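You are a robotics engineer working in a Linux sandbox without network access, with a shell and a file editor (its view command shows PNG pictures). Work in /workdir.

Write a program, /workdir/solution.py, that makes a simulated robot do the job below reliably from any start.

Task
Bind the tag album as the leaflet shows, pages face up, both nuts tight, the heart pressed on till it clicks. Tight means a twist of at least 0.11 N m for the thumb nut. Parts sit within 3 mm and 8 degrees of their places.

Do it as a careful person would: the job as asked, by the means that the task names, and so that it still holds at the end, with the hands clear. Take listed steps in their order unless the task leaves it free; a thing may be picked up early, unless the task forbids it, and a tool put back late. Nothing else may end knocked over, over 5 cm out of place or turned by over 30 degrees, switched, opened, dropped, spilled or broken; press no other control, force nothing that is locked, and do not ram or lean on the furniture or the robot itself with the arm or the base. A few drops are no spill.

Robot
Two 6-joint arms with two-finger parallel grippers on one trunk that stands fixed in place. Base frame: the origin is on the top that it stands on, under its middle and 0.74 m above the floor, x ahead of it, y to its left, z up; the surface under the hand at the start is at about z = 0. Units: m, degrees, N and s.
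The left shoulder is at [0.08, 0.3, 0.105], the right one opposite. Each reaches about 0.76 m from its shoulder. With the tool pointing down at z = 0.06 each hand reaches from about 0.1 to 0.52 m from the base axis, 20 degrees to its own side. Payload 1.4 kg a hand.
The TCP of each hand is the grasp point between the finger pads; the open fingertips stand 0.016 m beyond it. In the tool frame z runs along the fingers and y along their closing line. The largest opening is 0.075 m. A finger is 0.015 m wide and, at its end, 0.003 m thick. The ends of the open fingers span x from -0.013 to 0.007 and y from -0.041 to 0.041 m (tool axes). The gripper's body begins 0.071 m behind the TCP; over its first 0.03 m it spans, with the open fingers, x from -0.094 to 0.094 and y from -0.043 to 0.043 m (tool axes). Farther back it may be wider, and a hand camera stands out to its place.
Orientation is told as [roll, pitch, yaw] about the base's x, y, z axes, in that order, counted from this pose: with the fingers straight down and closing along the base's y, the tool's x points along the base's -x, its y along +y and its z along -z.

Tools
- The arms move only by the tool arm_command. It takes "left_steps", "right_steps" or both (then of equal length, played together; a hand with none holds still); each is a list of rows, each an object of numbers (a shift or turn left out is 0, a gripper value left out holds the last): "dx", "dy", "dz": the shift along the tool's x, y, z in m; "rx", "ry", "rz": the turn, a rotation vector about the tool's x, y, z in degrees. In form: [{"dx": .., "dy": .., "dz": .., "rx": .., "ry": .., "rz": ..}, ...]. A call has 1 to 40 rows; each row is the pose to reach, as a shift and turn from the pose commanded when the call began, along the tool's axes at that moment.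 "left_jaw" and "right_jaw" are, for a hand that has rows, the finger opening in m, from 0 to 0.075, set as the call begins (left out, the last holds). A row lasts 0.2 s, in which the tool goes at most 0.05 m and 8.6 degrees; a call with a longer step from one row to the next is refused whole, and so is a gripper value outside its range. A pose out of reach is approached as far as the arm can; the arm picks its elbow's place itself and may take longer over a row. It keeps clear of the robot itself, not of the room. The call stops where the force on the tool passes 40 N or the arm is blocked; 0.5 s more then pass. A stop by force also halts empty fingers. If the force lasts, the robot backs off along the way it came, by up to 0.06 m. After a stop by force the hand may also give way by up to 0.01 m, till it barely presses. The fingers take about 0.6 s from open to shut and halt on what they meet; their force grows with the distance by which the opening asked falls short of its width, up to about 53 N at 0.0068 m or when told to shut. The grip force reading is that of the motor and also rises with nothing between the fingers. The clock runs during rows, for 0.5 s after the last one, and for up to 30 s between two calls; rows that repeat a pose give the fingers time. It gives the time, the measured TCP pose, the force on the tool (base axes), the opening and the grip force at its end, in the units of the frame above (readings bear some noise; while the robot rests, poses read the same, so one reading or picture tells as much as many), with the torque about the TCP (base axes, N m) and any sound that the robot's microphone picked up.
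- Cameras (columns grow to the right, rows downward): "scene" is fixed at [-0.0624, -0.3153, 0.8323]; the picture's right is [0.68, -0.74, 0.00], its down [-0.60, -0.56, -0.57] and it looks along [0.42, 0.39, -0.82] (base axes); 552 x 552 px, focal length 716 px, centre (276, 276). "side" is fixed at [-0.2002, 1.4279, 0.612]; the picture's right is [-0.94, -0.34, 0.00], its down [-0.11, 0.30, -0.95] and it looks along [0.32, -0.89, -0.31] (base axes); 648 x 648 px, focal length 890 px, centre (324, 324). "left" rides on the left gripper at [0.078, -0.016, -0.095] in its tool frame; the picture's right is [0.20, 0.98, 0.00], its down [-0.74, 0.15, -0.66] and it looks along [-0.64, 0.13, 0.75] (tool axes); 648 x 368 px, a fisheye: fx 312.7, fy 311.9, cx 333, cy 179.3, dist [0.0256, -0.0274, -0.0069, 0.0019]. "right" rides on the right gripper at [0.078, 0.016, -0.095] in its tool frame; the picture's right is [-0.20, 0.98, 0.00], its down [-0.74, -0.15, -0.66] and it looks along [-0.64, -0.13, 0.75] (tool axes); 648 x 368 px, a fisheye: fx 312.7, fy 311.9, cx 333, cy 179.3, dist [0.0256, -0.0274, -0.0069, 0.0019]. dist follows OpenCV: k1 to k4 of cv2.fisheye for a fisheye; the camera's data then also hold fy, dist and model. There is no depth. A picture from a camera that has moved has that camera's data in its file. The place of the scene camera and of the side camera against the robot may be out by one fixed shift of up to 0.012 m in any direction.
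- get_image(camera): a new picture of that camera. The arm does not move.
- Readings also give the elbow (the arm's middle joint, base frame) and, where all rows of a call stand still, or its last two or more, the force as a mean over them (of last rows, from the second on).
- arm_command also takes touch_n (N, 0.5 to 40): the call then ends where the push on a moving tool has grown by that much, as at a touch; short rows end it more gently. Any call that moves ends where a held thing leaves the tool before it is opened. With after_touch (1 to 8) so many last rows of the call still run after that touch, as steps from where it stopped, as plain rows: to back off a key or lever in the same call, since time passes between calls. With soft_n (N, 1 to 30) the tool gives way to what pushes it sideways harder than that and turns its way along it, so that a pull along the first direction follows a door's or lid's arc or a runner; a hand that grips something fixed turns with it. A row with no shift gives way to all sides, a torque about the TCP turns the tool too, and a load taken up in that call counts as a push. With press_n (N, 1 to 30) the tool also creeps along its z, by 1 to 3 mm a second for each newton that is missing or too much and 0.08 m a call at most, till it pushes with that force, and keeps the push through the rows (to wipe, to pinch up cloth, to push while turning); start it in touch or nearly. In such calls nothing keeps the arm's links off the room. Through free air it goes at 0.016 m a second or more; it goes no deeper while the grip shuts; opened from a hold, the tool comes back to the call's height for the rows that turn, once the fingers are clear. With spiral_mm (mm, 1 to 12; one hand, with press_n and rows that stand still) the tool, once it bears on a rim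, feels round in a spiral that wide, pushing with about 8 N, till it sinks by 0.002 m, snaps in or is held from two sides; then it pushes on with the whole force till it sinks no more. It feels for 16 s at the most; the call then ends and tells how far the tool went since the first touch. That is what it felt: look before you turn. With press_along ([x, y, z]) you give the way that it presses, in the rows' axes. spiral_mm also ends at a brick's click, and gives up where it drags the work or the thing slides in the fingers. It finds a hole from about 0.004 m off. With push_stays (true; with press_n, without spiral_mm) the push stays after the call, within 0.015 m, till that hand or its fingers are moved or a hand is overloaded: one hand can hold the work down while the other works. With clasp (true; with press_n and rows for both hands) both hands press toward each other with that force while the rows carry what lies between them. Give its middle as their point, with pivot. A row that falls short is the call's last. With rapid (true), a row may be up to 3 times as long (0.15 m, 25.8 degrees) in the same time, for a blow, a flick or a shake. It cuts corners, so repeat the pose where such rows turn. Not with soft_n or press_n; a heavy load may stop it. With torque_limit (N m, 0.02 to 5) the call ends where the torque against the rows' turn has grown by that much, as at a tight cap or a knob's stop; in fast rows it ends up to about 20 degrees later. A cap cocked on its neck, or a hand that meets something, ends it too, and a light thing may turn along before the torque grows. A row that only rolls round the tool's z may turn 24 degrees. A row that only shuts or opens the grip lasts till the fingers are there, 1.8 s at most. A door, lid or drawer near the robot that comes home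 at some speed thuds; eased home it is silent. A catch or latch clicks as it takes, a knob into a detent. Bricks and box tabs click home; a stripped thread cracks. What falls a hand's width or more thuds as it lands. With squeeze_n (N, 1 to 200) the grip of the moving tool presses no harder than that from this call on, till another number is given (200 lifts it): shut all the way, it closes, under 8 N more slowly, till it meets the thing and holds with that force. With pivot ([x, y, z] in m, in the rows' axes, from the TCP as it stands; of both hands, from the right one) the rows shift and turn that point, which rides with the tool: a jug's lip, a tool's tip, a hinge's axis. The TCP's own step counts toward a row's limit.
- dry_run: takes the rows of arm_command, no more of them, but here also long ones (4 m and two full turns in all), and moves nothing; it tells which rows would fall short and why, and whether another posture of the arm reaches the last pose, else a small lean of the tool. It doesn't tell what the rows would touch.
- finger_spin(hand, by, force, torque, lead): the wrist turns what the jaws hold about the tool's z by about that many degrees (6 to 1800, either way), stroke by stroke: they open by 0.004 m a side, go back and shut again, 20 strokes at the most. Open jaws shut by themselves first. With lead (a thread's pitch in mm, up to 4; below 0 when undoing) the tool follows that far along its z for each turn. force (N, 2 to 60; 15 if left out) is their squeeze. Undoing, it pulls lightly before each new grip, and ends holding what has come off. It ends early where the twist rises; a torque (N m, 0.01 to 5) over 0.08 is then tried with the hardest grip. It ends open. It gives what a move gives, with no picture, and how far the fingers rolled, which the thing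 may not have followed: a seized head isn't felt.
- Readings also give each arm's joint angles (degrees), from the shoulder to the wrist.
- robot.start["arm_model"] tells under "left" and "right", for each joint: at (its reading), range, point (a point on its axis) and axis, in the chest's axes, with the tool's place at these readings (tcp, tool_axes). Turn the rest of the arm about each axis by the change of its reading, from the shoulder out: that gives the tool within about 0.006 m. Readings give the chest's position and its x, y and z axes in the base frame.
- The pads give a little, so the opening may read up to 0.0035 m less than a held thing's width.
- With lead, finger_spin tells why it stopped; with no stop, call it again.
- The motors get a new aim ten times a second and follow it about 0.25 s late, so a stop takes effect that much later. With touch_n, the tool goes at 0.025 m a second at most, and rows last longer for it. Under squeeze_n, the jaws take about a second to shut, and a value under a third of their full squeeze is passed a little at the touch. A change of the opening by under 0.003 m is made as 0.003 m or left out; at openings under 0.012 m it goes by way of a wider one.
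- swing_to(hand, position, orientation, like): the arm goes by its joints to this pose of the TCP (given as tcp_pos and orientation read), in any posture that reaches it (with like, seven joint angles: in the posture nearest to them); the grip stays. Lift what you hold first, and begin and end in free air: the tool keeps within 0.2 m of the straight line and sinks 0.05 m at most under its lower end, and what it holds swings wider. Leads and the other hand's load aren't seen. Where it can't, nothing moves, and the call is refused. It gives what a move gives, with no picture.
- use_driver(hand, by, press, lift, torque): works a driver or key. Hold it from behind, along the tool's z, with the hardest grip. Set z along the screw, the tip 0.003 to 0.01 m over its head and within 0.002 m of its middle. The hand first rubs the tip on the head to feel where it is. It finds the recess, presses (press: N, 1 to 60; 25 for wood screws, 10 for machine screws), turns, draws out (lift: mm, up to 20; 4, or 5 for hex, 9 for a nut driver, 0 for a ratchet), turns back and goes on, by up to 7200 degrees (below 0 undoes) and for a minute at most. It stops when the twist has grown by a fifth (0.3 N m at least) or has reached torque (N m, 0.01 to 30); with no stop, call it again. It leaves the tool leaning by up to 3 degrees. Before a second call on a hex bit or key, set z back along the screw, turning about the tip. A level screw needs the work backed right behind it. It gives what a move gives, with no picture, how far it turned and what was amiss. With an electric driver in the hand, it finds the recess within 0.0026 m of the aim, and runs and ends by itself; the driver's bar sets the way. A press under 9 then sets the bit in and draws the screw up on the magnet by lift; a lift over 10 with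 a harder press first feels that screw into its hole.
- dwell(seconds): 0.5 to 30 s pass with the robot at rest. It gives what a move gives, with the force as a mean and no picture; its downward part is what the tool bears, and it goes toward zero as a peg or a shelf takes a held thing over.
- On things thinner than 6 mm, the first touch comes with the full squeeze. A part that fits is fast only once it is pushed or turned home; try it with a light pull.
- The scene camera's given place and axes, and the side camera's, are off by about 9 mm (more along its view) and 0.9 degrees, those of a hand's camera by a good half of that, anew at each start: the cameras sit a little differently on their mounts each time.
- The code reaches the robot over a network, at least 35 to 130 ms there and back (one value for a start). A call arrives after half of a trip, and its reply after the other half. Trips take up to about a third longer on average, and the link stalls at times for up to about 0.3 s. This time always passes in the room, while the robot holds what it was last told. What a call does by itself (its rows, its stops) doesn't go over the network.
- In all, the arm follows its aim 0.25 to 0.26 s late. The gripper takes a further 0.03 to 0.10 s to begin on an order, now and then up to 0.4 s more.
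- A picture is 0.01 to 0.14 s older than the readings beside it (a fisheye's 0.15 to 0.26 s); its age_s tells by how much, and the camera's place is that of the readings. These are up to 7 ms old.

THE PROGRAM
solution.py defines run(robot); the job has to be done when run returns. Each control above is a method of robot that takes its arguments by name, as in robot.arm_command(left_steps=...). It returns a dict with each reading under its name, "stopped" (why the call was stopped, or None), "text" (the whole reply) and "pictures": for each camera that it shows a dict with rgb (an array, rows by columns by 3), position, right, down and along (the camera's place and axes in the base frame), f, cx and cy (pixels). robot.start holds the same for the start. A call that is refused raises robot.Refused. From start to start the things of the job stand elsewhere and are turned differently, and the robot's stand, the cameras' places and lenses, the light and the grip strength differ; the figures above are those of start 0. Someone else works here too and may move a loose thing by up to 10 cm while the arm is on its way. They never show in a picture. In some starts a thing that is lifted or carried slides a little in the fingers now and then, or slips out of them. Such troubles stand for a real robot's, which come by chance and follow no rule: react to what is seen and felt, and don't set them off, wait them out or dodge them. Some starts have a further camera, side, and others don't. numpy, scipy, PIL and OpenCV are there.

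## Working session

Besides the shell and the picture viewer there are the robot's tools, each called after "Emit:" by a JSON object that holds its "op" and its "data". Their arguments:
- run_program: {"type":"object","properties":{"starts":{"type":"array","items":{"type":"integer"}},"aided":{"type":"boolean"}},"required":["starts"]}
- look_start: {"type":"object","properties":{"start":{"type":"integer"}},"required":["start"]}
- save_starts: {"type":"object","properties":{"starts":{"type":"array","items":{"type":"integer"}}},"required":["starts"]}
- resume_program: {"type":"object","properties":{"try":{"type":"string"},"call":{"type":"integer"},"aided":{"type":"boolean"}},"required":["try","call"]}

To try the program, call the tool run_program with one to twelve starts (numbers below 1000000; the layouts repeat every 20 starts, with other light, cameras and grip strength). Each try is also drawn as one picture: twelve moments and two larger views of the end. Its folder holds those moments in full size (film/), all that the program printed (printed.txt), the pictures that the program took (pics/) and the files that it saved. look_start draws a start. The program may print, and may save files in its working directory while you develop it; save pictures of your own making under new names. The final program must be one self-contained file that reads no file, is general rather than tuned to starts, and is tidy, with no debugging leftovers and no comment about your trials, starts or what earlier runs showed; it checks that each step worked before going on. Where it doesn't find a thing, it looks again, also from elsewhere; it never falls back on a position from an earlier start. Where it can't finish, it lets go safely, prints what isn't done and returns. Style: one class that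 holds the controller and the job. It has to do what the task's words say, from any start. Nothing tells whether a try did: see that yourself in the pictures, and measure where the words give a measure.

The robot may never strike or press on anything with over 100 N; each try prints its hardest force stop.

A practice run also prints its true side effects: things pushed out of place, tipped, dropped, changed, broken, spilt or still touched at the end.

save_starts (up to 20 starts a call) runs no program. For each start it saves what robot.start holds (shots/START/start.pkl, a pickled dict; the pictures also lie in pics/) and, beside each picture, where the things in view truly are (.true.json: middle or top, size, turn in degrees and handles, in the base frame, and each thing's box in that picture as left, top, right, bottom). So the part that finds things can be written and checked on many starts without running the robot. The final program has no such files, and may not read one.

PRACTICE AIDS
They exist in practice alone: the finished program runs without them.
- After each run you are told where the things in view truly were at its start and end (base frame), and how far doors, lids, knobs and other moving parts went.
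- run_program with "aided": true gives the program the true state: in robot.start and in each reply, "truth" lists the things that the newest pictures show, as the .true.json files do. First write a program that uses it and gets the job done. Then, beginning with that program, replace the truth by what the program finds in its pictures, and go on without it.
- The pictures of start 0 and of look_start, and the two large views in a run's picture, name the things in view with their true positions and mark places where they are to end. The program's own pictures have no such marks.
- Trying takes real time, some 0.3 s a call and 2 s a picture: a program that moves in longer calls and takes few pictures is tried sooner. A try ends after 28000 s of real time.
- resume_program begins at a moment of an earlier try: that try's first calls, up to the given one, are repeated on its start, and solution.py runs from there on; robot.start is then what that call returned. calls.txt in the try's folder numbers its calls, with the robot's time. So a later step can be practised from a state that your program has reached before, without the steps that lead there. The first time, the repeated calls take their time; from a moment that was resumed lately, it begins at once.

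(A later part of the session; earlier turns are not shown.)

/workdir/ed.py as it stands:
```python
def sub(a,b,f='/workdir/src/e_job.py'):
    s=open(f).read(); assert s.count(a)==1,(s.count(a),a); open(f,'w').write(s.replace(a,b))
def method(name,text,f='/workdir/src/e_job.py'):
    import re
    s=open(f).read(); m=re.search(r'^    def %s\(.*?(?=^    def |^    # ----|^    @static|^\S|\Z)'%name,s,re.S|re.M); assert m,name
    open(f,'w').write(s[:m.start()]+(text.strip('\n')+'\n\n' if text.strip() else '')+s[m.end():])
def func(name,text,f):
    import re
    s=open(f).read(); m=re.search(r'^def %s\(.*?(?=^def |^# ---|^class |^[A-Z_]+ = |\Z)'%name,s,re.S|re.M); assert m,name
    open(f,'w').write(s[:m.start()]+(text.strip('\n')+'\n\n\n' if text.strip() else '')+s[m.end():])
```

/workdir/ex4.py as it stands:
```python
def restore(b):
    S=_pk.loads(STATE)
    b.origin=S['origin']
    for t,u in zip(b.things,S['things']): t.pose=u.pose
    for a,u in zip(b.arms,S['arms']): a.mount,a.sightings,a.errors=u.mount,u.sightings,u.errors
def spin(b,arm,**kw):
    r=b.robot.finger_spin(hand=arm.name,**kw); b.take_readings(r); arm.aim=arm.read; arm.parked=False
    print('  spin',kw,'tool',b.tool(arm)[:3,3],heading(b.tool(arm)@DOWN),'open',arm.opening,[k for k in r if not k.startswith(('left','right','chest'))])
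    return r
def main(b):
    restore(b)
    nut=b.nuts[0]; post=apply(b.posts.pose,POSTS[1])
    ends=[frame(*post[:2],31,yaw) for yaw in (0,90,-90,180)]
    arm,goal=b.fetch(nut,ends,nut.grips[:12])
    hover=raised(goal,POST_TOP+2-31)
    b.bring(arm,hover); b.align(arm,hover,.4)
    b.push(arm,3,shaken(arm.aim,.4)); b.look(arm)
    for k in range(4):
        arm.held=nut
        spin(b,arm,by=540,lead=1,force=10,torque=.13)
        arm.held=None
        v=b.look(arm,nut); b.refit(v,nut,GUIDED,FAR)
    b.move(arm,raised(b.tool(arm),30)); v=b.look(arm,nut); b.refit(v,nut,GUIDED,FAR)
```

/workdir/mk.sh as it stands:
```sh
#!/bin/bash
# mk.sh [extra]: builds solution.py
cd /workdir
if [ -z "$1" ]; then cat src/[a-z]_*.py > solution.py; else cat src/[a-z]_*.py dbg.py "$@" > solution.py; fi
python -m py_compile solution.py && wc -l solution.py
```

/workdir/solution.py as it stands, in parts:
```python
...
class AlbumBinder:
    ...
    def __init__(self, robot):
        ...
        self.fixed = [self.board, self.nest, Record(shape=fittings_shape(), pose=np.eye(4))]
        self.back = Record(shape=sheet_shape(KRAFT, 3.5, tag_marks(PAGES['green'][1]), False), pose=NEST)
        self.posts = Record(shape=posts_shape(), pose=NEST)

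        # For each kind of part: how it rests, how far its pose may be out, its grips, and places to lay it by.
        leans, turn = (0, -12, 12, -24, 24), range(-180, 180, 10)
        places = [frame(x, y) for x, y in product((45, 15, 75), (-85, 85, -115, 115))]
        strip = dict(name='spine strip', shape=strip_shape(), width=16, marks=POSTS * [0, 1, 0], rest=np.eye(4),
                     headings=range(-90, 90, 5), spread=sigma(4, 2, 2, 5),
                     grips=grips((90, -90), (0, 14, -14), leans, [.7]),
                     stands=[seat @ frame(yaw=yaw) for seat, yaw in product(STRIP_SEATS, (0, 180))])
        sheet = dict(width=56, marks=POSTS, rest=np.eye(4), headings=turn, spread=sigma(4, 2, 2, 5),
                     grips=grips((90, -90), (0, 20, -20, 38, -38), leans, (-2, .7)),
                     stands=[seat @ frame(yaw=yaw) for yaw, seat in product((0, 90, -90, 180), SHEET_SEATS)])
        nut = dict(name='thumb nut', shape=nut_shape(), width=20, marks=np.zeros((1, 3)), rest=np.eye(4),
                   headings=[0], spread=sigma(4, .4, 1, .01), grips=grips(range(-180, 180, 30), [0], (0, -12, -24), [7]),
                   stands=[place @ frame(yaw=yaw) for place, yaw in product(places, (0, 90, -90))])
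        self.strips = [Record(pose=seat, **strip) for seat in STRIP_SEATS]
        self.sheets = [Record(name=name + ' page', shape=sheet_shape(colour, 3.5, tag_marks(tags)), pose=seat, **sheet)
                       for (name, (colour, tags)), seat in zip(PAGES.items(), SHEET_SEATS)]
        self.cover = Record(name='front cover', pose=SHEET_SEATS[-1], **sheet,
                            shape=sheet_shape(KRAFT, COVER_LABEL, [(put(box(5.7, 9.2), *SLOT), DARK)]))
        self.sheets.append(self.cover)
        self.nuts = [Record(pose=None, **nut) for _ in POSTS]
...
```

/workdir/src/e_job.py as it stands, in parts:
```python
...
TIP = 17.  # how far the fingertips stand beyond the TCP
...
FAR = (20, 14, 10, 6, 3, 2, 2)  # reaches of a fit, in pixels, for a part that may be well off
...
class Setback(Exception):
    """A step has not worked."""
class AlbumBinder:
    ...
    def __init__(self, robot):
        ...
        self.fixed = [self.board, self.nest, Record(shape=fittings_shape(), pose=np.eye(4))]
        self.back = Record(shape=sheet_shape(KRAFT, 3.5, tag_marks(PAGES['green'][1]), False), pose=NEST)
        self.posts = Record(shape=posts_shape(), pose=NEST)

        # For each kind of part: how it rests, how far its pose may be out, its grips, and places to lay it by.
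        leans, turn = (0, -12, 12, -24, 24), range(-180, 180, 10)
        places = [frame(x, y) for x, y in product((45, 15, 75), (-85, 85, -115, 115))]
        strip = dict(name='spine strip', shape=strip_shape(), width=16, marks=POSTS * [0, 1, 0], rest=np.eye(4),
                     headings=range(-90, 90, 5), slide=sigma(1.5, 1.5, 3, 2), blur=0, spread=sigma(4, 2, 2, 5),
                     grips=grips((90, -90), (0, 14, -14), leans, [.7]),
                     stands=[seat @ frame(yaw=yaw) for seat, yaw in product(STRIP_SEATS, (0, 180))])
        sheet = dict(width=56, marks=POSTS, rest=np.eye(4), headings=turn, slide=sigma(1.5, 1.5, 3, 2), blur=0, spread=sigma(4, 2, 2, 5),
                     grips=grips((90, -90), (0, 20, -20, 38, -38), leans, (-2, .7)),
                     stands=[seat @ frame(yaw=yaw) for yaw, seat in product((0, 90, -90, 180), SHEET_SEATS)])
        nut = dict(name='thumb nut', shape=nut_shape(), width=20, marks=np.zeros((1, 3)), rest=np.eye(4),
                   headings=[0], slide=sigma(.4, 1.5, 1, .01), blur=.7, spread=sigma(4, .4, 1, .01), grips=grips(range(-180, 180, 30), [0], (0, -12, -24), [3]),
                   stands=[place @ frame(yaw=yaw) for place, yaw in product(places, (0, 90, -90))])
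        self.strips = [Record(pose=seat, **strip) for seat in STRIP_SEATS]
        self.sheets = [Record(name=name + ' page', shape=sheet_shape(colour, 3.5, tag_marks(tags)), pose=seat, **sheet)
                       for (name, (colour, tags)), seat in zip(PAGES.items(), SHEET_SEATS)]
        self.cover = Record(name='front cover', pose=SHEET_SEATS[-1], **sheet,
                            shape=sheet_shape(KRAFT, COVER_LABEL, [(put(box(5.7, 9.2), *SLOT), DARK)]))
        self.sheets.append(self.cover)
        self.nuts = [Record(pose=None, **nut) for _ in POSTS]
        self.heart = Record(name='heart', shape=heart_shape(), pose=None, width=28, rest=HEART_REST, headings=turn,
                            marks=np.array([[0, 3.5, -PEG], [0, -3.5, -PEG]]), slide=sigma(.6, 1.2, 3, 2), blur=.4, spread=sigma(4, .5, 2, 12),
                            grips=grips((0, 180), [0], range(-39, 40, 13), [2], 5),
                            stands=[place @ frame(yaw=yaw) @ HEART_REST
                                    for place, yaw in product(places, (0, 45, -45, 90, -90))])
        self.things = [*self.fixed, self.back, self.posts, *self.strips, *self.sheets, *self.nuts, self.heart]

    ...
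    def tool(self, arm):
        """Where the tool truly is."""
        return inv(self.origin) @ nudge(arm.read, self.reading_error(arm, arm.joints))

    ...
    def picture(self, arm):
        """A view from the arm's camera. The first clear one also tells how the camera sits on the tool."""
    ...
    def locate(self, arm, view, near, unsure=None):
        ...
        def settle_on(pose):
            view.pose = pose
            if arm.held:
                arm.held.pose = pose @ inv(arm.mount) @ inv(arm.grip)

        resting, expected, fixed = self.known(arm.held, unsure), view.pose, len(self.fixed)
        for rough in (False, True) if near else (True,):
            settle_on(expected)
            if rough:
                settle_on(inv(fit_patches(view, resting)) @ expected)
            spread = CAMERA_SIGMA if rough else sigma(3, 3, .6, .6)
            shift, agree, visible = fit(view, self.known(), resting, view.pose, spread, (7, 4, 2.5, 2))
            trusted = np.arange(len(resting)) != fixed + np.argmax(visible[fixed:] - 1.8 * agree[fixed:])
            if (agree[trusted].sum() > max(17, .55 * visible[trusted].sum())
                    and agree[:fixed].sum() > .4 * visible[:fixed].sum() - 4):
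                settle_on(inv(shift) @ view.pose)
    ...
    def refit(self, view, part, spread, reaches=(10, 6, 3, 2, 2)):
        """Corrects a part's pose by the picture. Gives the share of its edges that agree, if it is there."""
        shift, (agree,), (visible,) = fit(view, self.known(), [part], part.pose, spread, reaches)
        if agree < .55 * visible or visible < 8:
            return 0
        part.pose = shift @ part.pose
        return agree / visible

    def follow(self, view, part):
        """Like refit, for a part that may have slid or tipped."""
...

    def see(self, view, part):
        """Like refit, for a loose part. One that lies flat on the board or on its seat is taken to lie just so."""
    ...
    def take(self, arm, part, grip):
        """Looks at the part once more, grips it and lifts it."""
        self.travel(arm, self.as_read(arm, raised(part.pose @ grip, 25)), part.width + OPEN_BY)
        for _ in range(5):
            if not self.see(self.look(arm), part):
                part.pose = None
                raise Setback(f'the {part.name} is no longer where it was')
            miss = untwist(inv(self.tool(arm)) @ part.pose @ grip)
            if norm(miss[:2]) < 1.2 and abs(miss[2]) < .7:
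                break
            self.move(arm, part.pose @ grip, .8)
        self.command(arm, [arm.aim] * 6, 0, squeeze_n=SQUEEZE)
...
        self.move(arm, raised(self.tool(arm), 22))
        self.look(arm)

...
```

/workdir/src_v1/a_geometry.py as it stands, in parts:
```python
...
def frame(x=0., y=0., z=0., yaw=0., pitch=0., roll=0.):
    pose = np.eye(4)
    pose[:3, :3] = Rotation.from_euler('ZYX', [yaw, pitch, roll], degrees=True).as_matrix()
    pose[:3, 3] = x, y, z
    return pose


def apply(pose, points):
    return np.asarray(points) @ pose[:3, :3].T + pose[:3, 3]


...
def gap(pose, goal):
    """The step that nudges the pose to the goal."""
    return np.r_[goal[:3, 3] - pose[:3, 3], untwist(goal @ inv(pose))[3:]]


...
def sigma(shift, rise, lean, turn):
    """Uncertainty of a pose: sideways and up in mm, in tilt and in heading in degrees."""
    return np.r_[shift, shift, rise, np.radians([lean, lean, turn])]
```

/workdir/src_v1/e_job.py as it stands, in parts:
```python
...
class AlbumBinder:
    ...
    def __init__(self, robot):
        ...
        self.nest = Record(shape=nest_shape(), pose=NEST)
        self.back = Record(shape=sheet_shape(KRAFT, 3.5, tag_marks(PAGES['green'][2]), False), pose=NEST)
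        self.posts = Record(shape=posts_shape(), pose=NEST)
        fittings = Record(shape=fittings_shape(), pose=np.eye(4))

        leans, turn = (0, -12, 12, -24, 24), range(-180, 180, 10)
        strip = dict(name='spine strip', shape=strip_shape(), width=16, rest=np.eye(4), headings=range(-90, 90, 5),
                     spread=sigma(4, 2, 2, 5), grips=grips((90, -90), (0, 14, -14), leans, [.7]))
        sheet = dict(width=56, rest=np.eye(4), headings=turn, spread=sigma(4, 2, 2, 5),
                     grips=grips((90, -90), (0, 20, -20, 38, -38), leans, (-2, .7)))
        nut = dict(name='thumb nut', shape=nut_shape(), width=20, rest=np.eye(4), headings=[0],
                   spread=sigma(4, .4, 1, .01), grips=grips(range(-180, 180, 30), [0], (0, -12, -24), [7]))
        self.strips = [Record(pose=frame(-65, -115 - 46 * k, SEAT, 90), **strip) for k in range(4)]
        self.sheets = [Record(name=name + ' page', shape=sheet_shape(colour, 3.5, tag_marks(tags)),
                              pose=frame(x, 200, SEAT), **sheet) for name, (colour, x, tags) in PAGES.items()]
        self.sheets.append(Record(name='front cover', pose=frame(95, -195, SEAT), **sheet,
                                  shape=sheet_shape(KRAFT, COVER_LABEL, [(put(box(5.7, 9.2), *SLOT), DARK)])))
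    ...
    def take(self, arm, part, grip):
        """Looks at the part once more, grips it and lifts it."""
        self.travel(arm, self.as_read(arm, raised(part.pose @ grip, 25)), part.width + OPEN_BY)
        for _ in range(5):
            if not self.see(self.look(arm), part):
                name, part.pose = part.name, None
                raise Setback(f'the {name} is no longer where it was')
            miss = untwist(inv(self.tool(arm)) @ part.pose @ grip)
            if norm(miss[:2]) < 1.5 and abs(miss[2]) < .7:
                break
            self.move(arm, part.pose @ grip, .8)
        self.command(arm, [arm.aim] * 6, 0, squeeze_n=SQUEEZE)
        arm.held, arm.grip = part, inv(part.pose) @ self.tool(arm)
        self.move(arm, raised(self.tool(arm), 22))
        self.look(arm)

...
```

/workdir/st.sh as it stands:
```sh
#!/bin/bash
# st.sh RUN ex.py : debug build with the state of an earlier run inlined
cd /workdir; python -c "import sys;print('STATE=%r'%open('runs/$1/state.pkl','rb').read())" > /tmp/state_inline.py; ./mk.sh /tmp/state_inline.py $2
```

```bash
cd /workdir; cut -c1-420 runs/018_start0/printed.txt
```

```text
TAKE 3 thumb nut left grip [ 0.  0. 20.] [90.  0.  0.]
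  look 5 left True tcp [134.78  13.44  41.19] err [ 1.4   0.54 -1.28] [0.33 0.72 0.02]
    refit thumb nut share 0.87 vis 23 [133.26  12.59   0.11] [0.   0.17 0.14] 
    refit thumb nut share 0.86 vis 22 [133.23  12.63   0.  ] [0. 0. 0.] 
  look 7 left True tcp [132.94  12.64  23.23] err [0.26 0.06 0.39] [ 0.   -0.14  0.01]
    refit thumb nut share 0.80 vis 20 [133.19  12.66   0.1 ] [ 0.   -0.15  0.17] 
    refit thumb nut share 0.78 vis 22 [133.09  12.73   0.  ] [-0. -0.  0.] 
  look 9 left True tcp [133.33  12.7   20.7 ] err [-0.04 -0.15  0.17] [-0.11 -0.03  0.09]
    refit thumb nut share 0.75 vis 21 [133.11  12.72   0.12] [-0.   -0.09  0.46] 
    refit thumb nut share 0.76 vis 21 [133.05  12.77   0.  ] [-0. -0.  0.] 
    refit thumb nut share 0.83 vis 15 [132.89  13.38  19.79] [0.3  0.88 1.09] 
  look 12 left True tcp [133.03  13.27  40.45] err [0.06 0.86 0.06] [-0.19 -0.07  0.2 ]
  held: opening 19.2 grip [-0.18  0.28 20.66] [90.05  1.22 -0.95]
    refit thumb nut share 0.84 vis 13 [-15.64 -38.99  48.61] [-89.96   0.19   0.76] 
  look 14 left True tcp [-15.29 -38.91  68.94] err [-0.69  0.76  0.02] [ 0.01 -0.15  0.04]
    refit thumb nut share 0.80 vis 15 [-16.67 -39.87  39.03] [-90.19  -0.14  -0.27] 
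  look 16 left True tcp [-15.85 -39.66  59.15] err [-0.26  0.43 -0.15] [-0.02  0.05 -0.04]
    refit thumb nut share 0.82 vis 17 [-16.76 -40.3   38.65] [-90.11   0.07  -0.63] 
  look 18 left True tcp [-15.49 -40.2   58.94] err [ 0.09 -0.25 -0.01] [-0.05 -0.03 -0.01]
    refit thumb nut share 0.82 vis 16 [-16.76 -40.34  37.95] [-90.03   0.09   0.47] 
  look 20 left True tcp [-15.49 -40.13  57.87] err [-0.09 -0.16 -0.18] [ 0.05  0.04 -0.02]
    refit thumb nut share 0.83 vis 18 [-17.12 -40.41  38.76] [-90.02  -0.27   0.01] 
  look 22 left True tcp [-15.41 -40.1   58.41] err [-0.67 -0.21  0.16] [-0.03 -0.1   0.  ]
    refit thumb nut share 0.83 vis 18 [-17.41 -40.35  39.44] [-90.01  -0.33   0.12] 
  look 24 left True tcp [-15.49 -40.02  58.81] err [0.22 0.28 0.1 ] [-0.04  0.    0.02]
    refit thumb nut share 0.83 vis 17 [-17.41 -40.43  38.75] [-90.08   0.15  -0.1 ] 
  look 26 left True tcp [-15.14 -40.23  57.87] err [ 0.09 -0.28 -0.11] [ 0.03  0.06 -0.06]
    refit thumb nut share 0.82 vis 17 [-17.61 -40.63  39.24] [-90.03  -0.23  -0.38] 
  look 28 left True tcp [-15.1  -40.24  58.26] err [-0.57 -0.71 -0.22] [ 0.06  0.03 -0.07]
    refit thumb nut share 0.83 vis 18 [-17.84 -40.28  39.44] [-90.08   0.35  -0.38] 
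  look 30 left True tcp [-15.06 -39.94  58.2 ] err [-0.06 -0.2   0.13] [-0.04  0.05  0.07]
Traceback (most recent call last):
  File "solution.py", line 1237, in run
    try: main(b)
         ~~~~^^^
  File "solution.py", line 1256, in main
    b.bring(arm,hover); b.align(arm,hover,.4)
                        ~~~~~~~^^^^^^^^^^^^^^
  File "solution.py", line 1091, in align
    raise Setback(f'the {arm.held.name} does not come to rest over its place')
<run_path>.Setback: the thumb nut does not come to rest over its place

cpu 4.582530975 t 740.2
```

```bash
cd /workdir; python - <<'E'
from ed import *
sub('''        if arm.held:
            if not self.follow(view, arm.held):
                raise Setback(f'the {arm.held.name} has shifted in the fingers')
            arm.grip = inv(arm.held.pose) @ view.pose @ inv(arm.mount)
        return view
''','''        if arm.held:
            self.check_grip(arm, view)
        return view

    def check_grip(self, arm, view):
        """Sees whether the held part has slid. Less than its blur is put down to the picture."""
        part, expected = arm.held, arm.held.pose
        if not self.follow(view, part):
            raise Setback(f'the {part.name} has shifted in the fingers')
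        if norm(gap(expected, part.pose)[:3]) < part.blur:
            part.pose = expected
        arm.grip = inv(part.pose) @ view.pose @ inv(arm.mount)
''')
method('follow','''
    def follow(self, view, part):
        """Like refit, for a part that may have slid or tipped."""
        return self.refit(view, part, part.slide, (5, 3, 2, 2)) or self.refit(view, part, 3.3 * part.slide, FAR)
''')
sub("headings=range(-90, 90, 5), spread","headings=range(-90, 90, 5), slide=sigma(1.5, 1.5, 3, 2), blur=0, spread")
sub("headings=turn, spread=sigma(4, 2, 2, 5),","headings=turn, slide=sigma(1.5, 1.5, 3, 2), blur=0, spread=sigma(4, 2, 2, 5),")
sub("headings=[0], spread","headings=[0], slide=sigma(.4, 1.5, 1, .01), blur=.7, spread")
sub("spread=sigma(4, .5, 2, 12)","slide=sigma(.6, 1.2, 3, 2), blur=.4, spread=sigma(4, .5, 2, 12)")
sub('''        arm.held, arm.grip = part, inv(part.pose) @ self.tool(arm)
''','''        tool = self.tool(arm)
        middle = apply(inv(tool) @ part.pose, apply(grip, [0, 0, TIP - 3]))
        arm.held, arm.grip = part, inv(part.pose) @ tool @ frame(y=middle[1])  # the fingers have centred it
''')
E
./st.sh 014_start0 ex4.py
```

```text
1271 solution.py
```

Emit:
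{"op": "resume_program", "data": {"try": "014_start0", "call": 278, "aided": true}}

```text
start 0: the program ran to its end; ended at 999 s after 35 calls; force stops 0; side effects: none; picture: runs/019_start0/film.png
truly, at the start (base frame, m): spine strip middle [0.307, -0.045, 0.021], turned 0.0 degrees; album page middle [0.377, 0.27, 0.022], turned -90.0 degrees; spine strip middle [0.307, -0.091, 0.021], turned 0.0 degrees; album page middle [0.277, 0.27, 0.022], turned -90.0 degrees; spine strip middle [0.307, -0.137, 0.021], turned 0.0 degrees; album page middle [0.472, 0.27, 0.022], turned -90.0 degrees; spine strip middle [0.307, -0.183, 0.021], turned 0.0 degrees; album front cover middle [0.467, -0.125, 0.023], turned -90.0 degrees; thumb nut middle [0.415, -0.004, 0.017], turned -146.0 degrees; thumb nut middle [0.505, 0.083, 0.017], turned 89.0 degrees; heart brad middle [0.417, 0.07, 0.018], turned 41.0 degrees; folded teal t-shirt middle [0.332, -0.334, 0.03], turned -89.0 degrees; folded teal t-shirt middle [0.338, -0.329, 0.01], turned -91.0 degrees; yellow t-shirt middle [0.364, 0.483, 0.037], its own corners (two of the hem, then the upper outer ends) [[0.378, 0.434, 0.005], [0.318, 0.452, 0.006], [0.277, 0.481, 0.005], [0.377, 0.518, 0.006]], the middle of its top edge [0.318, 0.465, 0.051], 18% lying open; t-shirt basket middle [0.352, 0.48, 0.033], turned 0.0 degrees; album kit board middle [0.372, 0.07, 0.01], turned -90.0 degrees
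truly, at the end (base frame, m): album page middle [0.338, 0.07, 0.021], turned -90.0 degrees; album page middle [0.338, 0.071, 0.027], turned -90.0 degrees; spine strip middle [0.356, 0.07, 0.029], turned 90.0 degrees; album page middle [0.337, 0.07, 0.034], turned -90.0 degrees; spine strip middle [0.357, 0.071, 0.036], turned 90.0 degrees; album front cover middle [0.337, 0.071, 0.042], turned -90.0 degrees; thumb nut middle [0.415, -0.004, 0.017], turned -146.0 degrees; thumb nut middle [0.356, 0.03, 0.052], turned -103.0 degrees; heart brad middle [0.417, 0.07, 0.018], turned 41.0 degrees; album back cover middle [0.337, 0.07, 0.029], turned -90.0 degrees; album kit board middle [0.372, 0.07, 0.01], turned -90.0 degrees; folded teal t-shirt middle [0.332, -0.334, 0.03], turned -89.0 degrees; folded teal t-shirt middle [0.338, -0.329, 0.01], turned -91.0 degrees; album leaflet middle [0.638, 0.053, 0.133], turned -91.0 degrees
umb nut share 0.80 vis 15 [-16.72 -40.32  38.75] [-89.92   0.06   0.41] 
  look 21 left True tcp [-17.17 -40.24  59.29] err [-0.04 -0.25  0.22] [-0.09 -0.    0.06]
    refit thumb nut share 0.79 vis 14 [-16.17 -40.31  39.75] [-89.92   0.13   0.21] 
  look 23 left True tcp [-16.64 -40.29  60.43] err [-0.48 -0.12 -0.05] [ 0.08 -0.05 -0.  ]
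    refit thumb nut share 0.82 vis 17 [-16.38 -40.41  37.02] [-89.92  -0.14   0.59] 
  look 25 left True tcp [-16.95 -40.3   57.61] err [0.01 0.21 0.46] [0.04 0.02 0.01]
   [26 finger_spin] None | fingers rolled: 143.0 / strokes: 5
  spin {'by': 540, 'lead': 1, 'force': 10, 'torque': 0.13} tool [-15.84 -43.33  52.33] -167.0543211858642 open 74.80000000000001 ['stopped', 'text', 't', 'fingers rolled', 'strokes', 'truth', 'pictures']
  look 27 left True tcp [-14.77 -44.68  52.9 ] err [ 1.07 -1.35  0.57] [-0.22 -0.01  0.19]
    refit thumb nut share 0.68 vis 30 [-16.19 -40.36  36.71] [-89.87  -2.27  -3.11] 
   [28 finger_spin] None | fingers rolled: 3.0 / strokes: 3
  spin {'by': 540, 'lead': 1, 'force': 10, 'torque': 0.13} tool [-20.16 -42.61  52.75] -167.65888748828036 open 74.80000000000001 ['stopped', 'text', 't', 'fingers rolled', 'strokes', 'truth', 'pictures']
  look 29 left True tcp [-19.97 -41.06  52.93] err [0.2  1.55 0.18] [ 0.05 -0.2  -0.05]
    refit thumb nut share 0.77 vis 31 [-16.19 -40.09  36.35] [-89.85  -2.64  -3.1 ] 
   [30 finger_spin] None | fingers rolled: 37.0 / strokes: 2
  spin {'by': 540, 'lead': 1, 'force': 10, 'torque': 0.13} tool [-22.79 -41.6   52.56] -146.5420538616437 open 74.5 ['stopped', 'text', 't', 'fingers rolled', 'strokes', 'truth', 'pictures']
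  look 31 left True tcp [-23.48 -42.77  52.34] err [-0.7  -1.17 -0.22] [ 0.05  0.14 -0.15]
    refit thumb nut share 0.76 vis 28 [-16.05 -39.83  37.08] [-89.87  -2.13  -1.99] 
   [32 finger_spin] the grip shut on nothing | fingers rolled: 1.0 / strokes: 1 / stopped: the grip shut on nothing
  spin {'by': 540, 'lead': 1, 'force': 10, 'torque': 0.13} tool [-31.22 -45.58  53.09] -168.5815496629823 open 0.0 ['stopped', 'text', 't', 'fingers rolled', 'strokes', 'truth', 'pictures']
  look 33 left True tcp [-31.09 -46.7   52.72] err [ 0.12 -1.12 -0.37] [-0.15  0.1   0.1 ]
    refit thumb nut share 0.82 vis 19 [-15.89 -39.84  37.6 ] [-89.96  -0.58  -4.46] 
  look 35 left True tcp [-33.18 -46.52  78.71] err [-0.   -1.19 -0.02] [ 0.21  0.12 -0.13]
    refit thumb nut share 0.71 vis 30 [-15.5  -40.07  39.03] [-90.09   0.95  -4.76] 
cpu 6.787016136 t 998.6
```

```bash
cd /workdir; cut -c1-520 runs/019_start0/printed.txt | tail -n +8
```

```text
  look 9 left True tcp [133.9   12.29  24.11] err [0.16 0.1  0.27] [-0.09 -0.02  0.03]
    refit thumb nut share 0.75 vis 22 [133.19  12.71   0.15] [0.01 0.1  0.63] 
    refit thumb nut share 0.76 vis 23 [133.18  12.74   0.  ] [0.01 0.   0.  ] 
  look 11 left True tcp [133.28  12.52  19.04] err [-0.26  0.   -0.08] [ 0.08 -0.07  0.07]
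    refit thumb nut share 0.80 vis 23 [133.19  12.75   0.15] [0.01 0.32 0.73] 
    refit thumb nut share 0.80 vis 23 [133.17  12.79   0.  ] [0.01 0.   0.  ] 
  look 13 left True tcp [132.5   12.79  18.54] err [-0.17 -0.13 -0.02] [-0.06  0.04 -0.07]
    refit thumb nut share 0.66 vis 24 [133.17  12.77   0.17] [0.01 0.19 0.63] 
    refit thumb nut share 0.64 vis 25 [133.12  12.85   0.  ] [0.01 0.   0.  ] 
    refit thumb nut share 0.83 vis 14 [133.46  13.13  22.29] [0.07 0.14 0.18] 
  look 17 left True tcp [133.44  12.71  42.87] err [-0.11  0.07  0.45] [-0.26 -0.06  0.07]
  held: opening 19.2 grip [ 0.02 -0.48 21.12] [89.93  0.04  0.06]
    refit thumb nut share 0.84 vis 14 [-16.03 -39.71  47.84] [-89.88   0.27   0.72] 
  look 19 left True tcp [-16.58 -39.72  68.38] err [-0.53  1.07 -0.22] [-0.03 -0.08 -0.01]
    refit thumb nut share 0.80 vis 15 [-16.72 -40.32  38.75] [-89.92   0.06   0.41] 
  look 21 left True tcp [-17.17 -40.24  59.29] err [-0.04 -0.25  0.22] [-0.09 -0.    0.06]
    refit thumb nut share 0.79 vis 14 [-16.17 -40.31  39.75] [-89.92   0.13   0.21] 
  look 23 left True tcp [-16.64 -40.29  60.43] err [-0.48 -0.12 -0.05] [ 0.08 -0.05 -0.  ]
    refit thumb nut share 0.82 vis 17 [-16.38 -40.41  37.02] [-89.92  -0.14   0.59] 
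  look 25 left True tcp [-16.95 -40.3   57.61] err [0.01 0.21 0.46] [0.04 0.02 0.01]
   [26 finger_spin] None | fingers rolled: 143.0 / strokes: 5
  spin {'by': 540, 'lead': 1, 'force': 10, 'torque': 0.13} tool [-15.84 -43.33  52.33] -167.0543211858642 open 74.80000000000001 ['stopped', 'text', 't', 'fingers rolled', 'strokes', 'truth', 'pictures']
  look 27 left True tcp [-14.77 -44.68  52.9 ] err [ 1.07 -1.35  0.57] [-0.22 -0.01  0.19]
    refit thumb nut share 0.68 vis 30 [-16.19 -40.36  36.71] [-89.87  -2.27  -3.11] 
   [28 finger_spin] None | fingers rolled: 3.0 / strokes: 3
  spin {'by': 540, 'lead': 1, 'force': 10, 'torque': 0.13} tool [-20.16 -42.61  52.75] -167.65888748828036 open 74.80000000000001 ['stopped', 'text', 't', 'fingers rolled', 'strokes', 'truth', 'pictures']
  look 29 left True tcp [-19.97 -41.06  52.93] err [0.2  1.55 0.18] [ 0.05 -0.2  -0.05]
    refit thumb nut share 0.77 vis 31 [-16.19 -40.09  36.35] [-89.85  -2.64  -3.1 ] 
   [30 finger_spin] None | fingers rolled: 37.0 / strokes: 2
  spin {'by': 540, 'lead': 1, 'force': 10, 'torque': 0.13} tool [-22.79 -41.6   52.56] -146.5420538616437 open 74.5 ['stopped', 'text', 't', 'fingers rolled', 'strokes', 'truth', 'pictures']
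  look 31 left True tcp [-23.48 -42.77  52.34] err [-0.7  -1.17 -0.22] [ 0.05  0.14 -0.15]
    refit thumb nut share 0.76 vis 28 [-16.05 -39.83  37.08] [-89.87  -2.13  -1.99] 
   [32 finger_spin] the grip shut on nothing | fingers rolled: 1.0 / strokes: 1 / stopped: the grip shut on nothing
  spin {'by': 540, 'lead': 1, 'force': 10, 'torque': 0.13} tool [-31.22 -45.58  53.09] -168.5815496629823 open 0.0 ['stopped', 'text', 't', 'fingers rolled', 'strokes', 'truth', 'pictures']
  look 33 left True tcp [-31.09 -46.7   52.72] err [ 0.12 -1.12 -0.37] [-0.15  0.1   0.1 ]
    refit thumb nut share 0.82 vis 19 [-15.89 -39.84  37.6 ] [-89.96  -0.58  -4.46] 
  look 35 left True tcp [-33.18 -46.52  78.71] err [-0.   -1.19 -0.02] [ 0.21  0.12 -0.13]
    refit thumb nut share 0.71 vis 30 [-15.5  -40.07  39.03] [-90.09   0.95  -4.76] 
cpu 6.787016136 t 998.6
```

```bash
cd /workdir; ls; wc -l src/*; cat mk.sh st.sh ex4.py ex2.py dbg.py ed.py
```

```text
__pycache__
ba.py
ba2.py
ba3.py
cal.pkl
dbg.py
devlib.py
ed.py
ex1.py
ex2.py
ex3.py
ex4.py
fing.pkl
fing2.pkl
g.json
kin.py
lib.py
mk.sh
mont.py
pics
runs
shots
show.py
show2.py
solution.py
src
src_v1
st.sh
start0
t1.py
t2.py
t3.py
t4.py
t5.py
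t6.py
t7.py
t8.py
t9.py
tk.py
u1.py
u10.py
u11.py
u12.py
u2.py
u3.py
u4.py
u5.py
u6.py
u7.py
u8.py
u9.py
v
vis0.py
   71 src/a_geometry.py
  121 src/b_kit.py
  336 src/c_vision.py
   68 src/d_arm.py
  590 src/e_job.py
    4 src/f_run.py
 1190 total
#!/bin/bash
# mk.sh [extra]: builds solution.py
cd /workdir
if [ -z "$1" ]; then cat src/[a-z]_*.py > solution.py; else cat src/[a-z]_*.py dbg.py "$@" > solution.py; fi
python -m py_compile solution.py && wc -l solution.py
#!/bin/bash
# st.sh RUN ex.py : debug build with the state of an earlier run inlined
cd /workdir; python -c "import sys;print('STATE=%r'%open('runs/$1/state.pkl','rb').read())" > /tmp/state_inline.py; ./mk.sh /tmp/state_inline.py $2
def restore(b):
    S=_pk.loads(STATE)
    b.origin=S['origin']
    for t,u in zip(b.things,S['things']): t.pose=u.pose
    for a,u in zip(b.arms,S['arms']): a.mount,a.sightings,a.errors=u.mount,u.sightings,u.errors
def spin(b,arm,**kw):
    r=b.robot.finger_spin(hand=arm.name,**kw); b.take_readings(r); arm.aim=arm.read; arm.parked=False
    print('  spin',kw,'tool',b.tool(arm)[:3,3],heading(b.tool(arm)@DOWN),'open',arm.opening,[k for k in r if not k.startswith(('left','right','chest'))])
    return r
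def main(b):
    restore(b)
    nut=b.nuts[0]; post=apply(b.posts.pose,POSTS[1])
    ends=[frame(*post[:2],31,yaw) for yaw in (0,90,-90,180)]
    arm,goal=b.fetch(nut,ends,nut.grips[:12])
    hover=raised(goal,POST_TOP+2-31)
    b.bring(arm,hover); b.align(arm,hover,.4)
    b.push(arm,3,shaken(arm.aim,.4)); b.look(arm)
    for k in range(4):
        arm.held=nut
        spin(b,arm,by=540,lead=1,force=10,torque=.13)
        arm.held=None
        v=b.look(arm,nut); b.refit(v,nut,GUIDED,FAR)
    b.move(arm,raised(b.tool(arm),30)); v=b.look(arm,nut); b.refit(v,nut,GUIDED,FAR)
def main(b):
    b.find_board(); b.survey([*b.nuts,b.heart])
    for k in range(4):
        b.persist(b.stack,b.strips[k],3+7*k); b.persist(b.stack,b.sheets[k],7+7*k)
    for a in b.arms: b.park(a)

# ======== development only
import pickle as _pk, time as _tm, traceback as _tb
np.set_printoptions(precision=2,suppress=True,linewidth=200)
def overlay(rgb,view,things,s=2):
    im=cv2.resize(rgb,None,fx=s,fy=s,interpolation=cv2.INTER_CUBIC)
    d=draw(view,things,things); P=d.edges[:,:3]; seen=inv(view.pose); px=project(view,apply(seen,P)); n,l=normals(view,apply(seen,P),d.edges[:,3:6]@seen[:3,:3].T)
    a,b=pick(d.faces,px-1.6*n,1),pick(d.faces,px+1.6*n,1); ok=((a==d.edges[:,6])!=(b==d.edges[:,6]))&(a!=1)&(b!=1)
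    for u,v in (px[ok]+.5)*s-.5: cv2.circle(im,(int(u*16),int(v*16)),12,(0,255,0),-1,cv2.LINE_AA,4)
    return im
LOG=[]
CALLS=[]
class Spy:
    def __init__(s,r): s.r=r; s.start=r.start; s.Refused=r.Refused; s.n=0; s.pic=None; s.truth=None; s.k=-1; s.t=0
    def __getattr__(s,k):
        f=getattr(s.r,k)
        def g(**kw):
            s.n+=1; o=f(**kw); s.t=o.get('t',s.t); s.last=o; CALLS.append((s.n,k,kw,{a:b for a,b in o.items() if a not in('pictures',)}))
            if k=='get_image': s.k+=1; s.truth=o.get('truth'); s.pic=list(o['pictures'].values())[0]
            elif k!='dry_run' and (o.get('stopped') or k!='arm_command' or 'sound' in o['text'].lower() or 'heard' in o['text'].lower()):
                print('   [%d %s]'%(s.n,k),o.get('stopped'),'|',' / '.join(l for l in o['text'].split('\n') if not l.startswith(('left_','right_','chest','t:')))[:400])
            return o
        return g
class Dev(AlbumBinder):
    def look(self,arm,unsure=None):
        pred=self.tool(arm); ok=False
        try:
            v=super().look(arm,unsure); ok=True; return v
        finally:
            now=self.tool(arm); e=gap(pred,now)
            LOG.append(dict(n=self.robot.n,k=self.robot.k,arm=arm.name,ok=ok,tool=now,pred=pred,mount=arm.mount,read=arm.read,joints=arm.joints,opening=arm.opening,origin=self.origin,
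                poses=[t.pose for t in self.things],held=None if not arm.held else [t is arm.held for t in self.things].index(True),grip=arm.grip))
            if VERBOSE: print('  look',self.robot.n,arm.name,ok,'tcp',now[:3,3],'err',e[:3],np.degrees(e[3:]))
    def refit(self,view,part,spread,reaches=(10,6,3,2,2)):
        shift,(agree,),(visible,)=fit(view,self.known(),[part],part.pose,spread,reaches); share=agree/max(visible,1e-9); before=part.pose
        r=super().refit(view,part,spread,reaches)
        if VERBOSE and (r or len(reaches)!=5): print('    refit %s share %.2f vis %.0f'%(getattr(part,'name','posts'),share,visible),(shift@before)[:3,3],Rotation.from_matrix((shift@before)[:3,:3]).as_euler('ZYX',degrees=True),self.versus(part) if r else '')
        if LOG and LOG[-1]['k']==self.robot.k: LOG[-1]['poses']=[t.pose for t in self.things]
        return r
    def take(self,arm,part,grip):
        print('TAKE',self.robot.n,part.name,arm.name,'grip',grip[:3,3],Rotation.from_matrix((grip@DOWN)[:3,:3]).as_euler('ZYX',degrees=True))
        super().take(arm,part,grip); print('  held: opening %.1f grip'%arm.opening,arm.grip[:3,3],Rotation.from_matrix((arm.grip@DOWN)[:3,:3]).as_euler('ZYX',degrees=True))
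    def versus(self,part):
        T=self.robot.truth
        if not T or not hasattr(part,'name'): return ''
        B=[t for t in self.robot.start['truth'] if 'board' in t['name']]
        if not B: return ''
        mid={'spine strip':2,'front cover':4.5,'thumb nut':6,'heart':2}.get(part.name,3.25)
        c=apply(part.pose,[0,0,mid])+np.r_[np.array(B[0]['centre'][:2])*1000,11]
        d=min((c-np.array(t['centre'])*1000 for t in T),key=norm)
        return 'vs %s'%d if norm(d)<8 else ''
VERBOSE=True
def run(robot):
    b=Dev(Spy(robot))
    try: main(b)
    except Exception: print(_tb.format_exc())
    finally: _pk.dump(LOG,open('log.pkl','wb')); _pk.dump(CALLS,open('calls.pkl','wb')); _pk.dump({k:v for k,v in b.__dict__.items() if k!='robot'},open('state.pkl','wb')); print('cpu',_tm.process_time(),'t',b.robot.t)
def sub(a,b,f='/workdir/src/e_job.py'):
    s=open(f).read(); assert s.count(a)==1,(s.count(a),a); open(f,'w').write(s.replace(a,b))
def method(name,text,f='/workdir/src/e_job.py'):
    import re
    s=open(f).read(); m=re.search(r'^    def %s\(.*?(?=^    def |^    # ----|^    @static|^\S|\Z)'%name,s,re.S|re.M); assert m,name
    open(f,'w').write(s[:m.start()]+(text.strip('\n')+'\n\n' if text.strip() else '')+s[m.end():])
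def func(name,text,f):
    import re
    s=open(f).read(); m=re.search(r'^def %s\(.*?(?=^def |^# ---|^class |^[A-Z_]+ = |\Z)'%name,s,re.S|re.M); assert m,name
    open(f,'w').write(s[:m.start()]+(text.strip('\n')+'\n\n\n' if text.strip() else '')+s[m.end():])
```

```bash
cd /workdir; cat src/a_geometry.py src/b_kit.py
```

```text
"""Binds the tag album.

Lengths are in mm. Poses are 4 x 4 matrices in the kit board's frame, whose
origin is the middle of its top, unless a name says otherwise. Every picture of
a hand camera is matched with a drawn model of the kit. That tells where the
hand truly is, where the parts lie and how a held part sits in the fingers.
"""
from itertools import product
from types import SimpleNamespace as Record

import cv2
import numpy as np
from numpy.linalg import inv, norm
from scipy.spatial.transform import Rotation

# ------------------------------------------------------------------ geometry

DOWN = np.diag([-1., 1., -1., 1.])  # the tool with its fingers straight down


def twist(step):
    """The pose that has this shift and rotation vector."""
    pose = np.eye(4)
    pose[:3, :3] = cv2.Rodrigues(np.array(step[3:], float))[0]
    pose[:3, 3] = step[:3]
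    return pose


def untwist(pose):
    return np.r_[pose[:3, 3], Rotation.from_matrix(pose[:3, :3]).as_rotvec()]


def frame(x=0., y=0., z=0., yaw=0., pitch=0., roll=0.):
    pose = np.eye(4)
    pose[:3, :3] = Rotation.from_euler('ZYX', [yaw, pitch, roll], degrees=True).as_matrix()
    pose[:3, 3] = x, y, z
    return pose


def apply(pose, points):
    return np.asarray(points) @ pose[:3, :3].T + pose[:3, 3]


def nudge(pose, step):
    """The pose shifted and turned about its own origin, along the outer axes."""
    moved = twist(step) @ pose
    moved[:3, 3] = pose[:3, 3] + step[:3]
    return moved


def gap(pose, goal):
    """The step that nudges the pose to the goal."""
    return np.r_[goal[:3, 3] - pose[:3, 3], untwist(goal @ inv(pose))[3:]]


def raised(pose, height):
    return frame(z=height) @ pose


def heading(pose):
    return np.degrees(np.arctan2(pose[1, 0], pose[0, 0]))


def tilt(pose):
    return np.degrees(np.arccos(np.clip(abs(pose[2, 2]), 0, 1)))


def sigma(shift, rise, lean, turn):
    """Uncertainty of a pose: sideways and up in mm, in tilt and in heading in degrees."""
    return np.r_[shift, shift, rise, np.radians([lean, lean, turn])]


# ------------------------------------------------------------------- the kit

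GREY, DESK, WOOD, KRAFT = (175, 177, 173), (190, 165, 120), (180, 140, 100), (165, 128, 88)
CREAM, WHITE, DARK, BRASS = (228, 228, 218), (222, 225, 228), (45, 42, 42), (150, 112, 28)
ROSE, NAVY, LEAF, RED = (165, 65, 95), (58, 72, 122), (70, 128, 92), (165, 50, 65)
PAGES = dict(  # colour and tags, in the leaflet's order
    green=((80, 148, 102), (('heart', ROSE), ('disc', NAVY), ('card', LEAF))),
    blue=((75, 118, 185), (('heart', LEAF), ('disc', ROSE), ('card', NAVY))),
    pink=((232, 165, 188), (('card', NAVY), ('heart', LEAF), ('disc', ROSE))))
NEST = frame(-35)
SEAT = 8.  # height of the rails and bars on which the flat parts wait
STRIP_SEATS = [frame(-65, -115 - 46 * k, SEAT, 90) for k in range(4)]
SHEET_SEATS = [frame(x, y, SEAT) for x, y in ((5, 200), (-95, 200), (100, 200), (95, -195))]
SHEET, STRIP, COVER_LABEL = 3., 4., 5.8  # thicknesses
POSTS = np.array([[19., 40., 0.], [19., -40., 0.]])
POST_TOP = 37.2
SLOT = (-8.5, -30.9)
NUT_HEIGHT = 12.
HEART_HEIGHT, PEG = 9., 5.
HEART_REST = frame(z=5.2, pitch=26)  # a loose heart leans on its peg and its lobes


def line(start, end, count):
    return np.linspace(start, end, count, endpoint=False)


def arc(x, y, radius, start, end, count):
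    angle = np.radians(line(start, end, count))
    return np.c_[x + radius * np.cos(angle), y + radius * np.sin(angle)]


def lift(outline, z):
    return np.c_[outline, np.full(len(outline), z)]


def put(outline, x, y, yaw=0):
    return apply(frame(x, y, 0, yaw), lift(outline, 0))[:, :2]


def disc(radius, count=16):
    return arc(0, 0, radius, 0, 360, count)


def box(length, width, corner=0, step=3.2):
    sides = []
    for k, (a, b) in enumerate([(length / 2, width / 2), (width / 2, length / 2)] * 2):
        side = line((a, corner - b), (a, b - corner), max(2, round(2 * (b - corner) / step)))
        if corner:
            side = np.vstack([side, arc(a - corner, b - corner, corner, 0, 90, 3)])
        sides.append(put(side, 0, 0, 90 * k))
    return np.vstack(sides)


def heart(x, y, radius, tip):
    """Two round lobes at (x, +-y), and their tangents to a tip on the -x side."""
    start = -np.degrees(np.arcsin(y / radius))
    end = 360 + np.degrees(np.arctan2(-y, -tip - x) - np.arccos(radius / np.hypot(x + tip, y)))
    half = np.vstack([arc(x, y, radius, start, end, 11), np.linspace(arc(x, y, radius, end, end, 1)[0], (-tip, 0), 8)])
    return np.vstack([half, half[-2:0:-1] * [1, -1]])


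def prism(outline, low, high, colour, marks=(), weight=.7, shade=.62, shiny=False):
    """An upright prism with flat marks on its top. The weight says how far its edges are trusted."""
    return Record(outline=outline, low=low, high=high, colour=np.array(colour, float),
                  marks=marks, weight=weight, shade=shade, shiny=shiny)


def holes(x):
    return [(put(disc(3.5), x, y), DARK) for y in POSTS[:, 1]]


def sheet_shape(colour, label_height, marks, pierced=True):
    return [prism(box(56, 112, 3), 0, SHEET, colour, holes(POSTS[0, 0]) if pierced else (), .5),
            prism(put(box(33, 100), -8.5, 0), SHEET, SHEET + label_height, CREAM, marks)]


def tag_marks(tags):
    outlines = dict(disc=disc(13.55, 28), card=box(24.1, 28.15, 5.8), heart=heart(5, 7.27, 7.53, 12.6))
    return [(put(outlines[kind], -8.45, y, yaw), colour)
            for (kind, colour), y, yaw in zip(tags, (32, 0, -32), (-6, 1, 8))]


def board_shape():
    return [prism(box(300, 560, step=8), -11, 0, GREY, weight=.5)]


def fittings_shape():
    rails = [put(box(7.8, 170), x, -184) for x in (-33, -97)]
    bars = [put(box(39.3, 10), seat[0, 3] - 2, seat[1, 3] + y) for seat, y in product(SHEET_SEATS, (24, -24))]
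    socket = prism(put(box(20.5, 24), 90, 0), 0, 8.4, WOOD, [(put(box(6.2, 9.6), 90, 0), DARK)], .5)
    return [prism(outline, 0, SEAT, WOOD, weight=.5) for outline in rails + bars] + [socket]


def nest_shape():
    ends = [put(box(73.1, 7.8), 0, y) for y in (60.55, -60.55)]
    sides = [put(box(7.8, 22.5), x, y) for x, y in product((32.65, -32.65), (45.4, -45.4))]
    return [prism(wall, 0, 5.8, WOOD, weight=.5) for wall in ends + sides]


def posts_shape():
    """In short lengths, so that the parts on them are drawn in between."""
    levels = np.linspace(SHEET, POST_TOP - 1.8, 12)
    lengths = [(2.92, low, high) for low, high in zip(levels, levels[1:])] + [(2.35, POST_TOP - .5, POST_TOP - .2)]
    return [prism(put(disc(radius, 20), x, y), low, high, BRASS, shade=.9)
            for (x, y, _), (radius, low, high) in product(POSTS, lengths)]


def strip_shape():
    return [prism(box(16.15, 112, 3), 0, STRIP, WHITE, holes(0))]


def nut_shape():
    return [prism(disc(9.7, 28), 2, NUT_HEIGHT - .6, BRASS, weight=1, shade=.95, shiny=True),
            prism(disc(9, 28), NUT_HEIGHT - .6, NUT_HEIGHT, np.multiply(BRASS, .8), [(disc(3.07), DARK)], 1.2, 1.25, True)]


def heart_shape():
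    return [prism(box(4, 7), -PEG, 0, DARK, weight=0),
            prism(heart(4.9, 6.94, 7.23, 12), 0, HEART_HEIGHT, RED, weight=1)]
```

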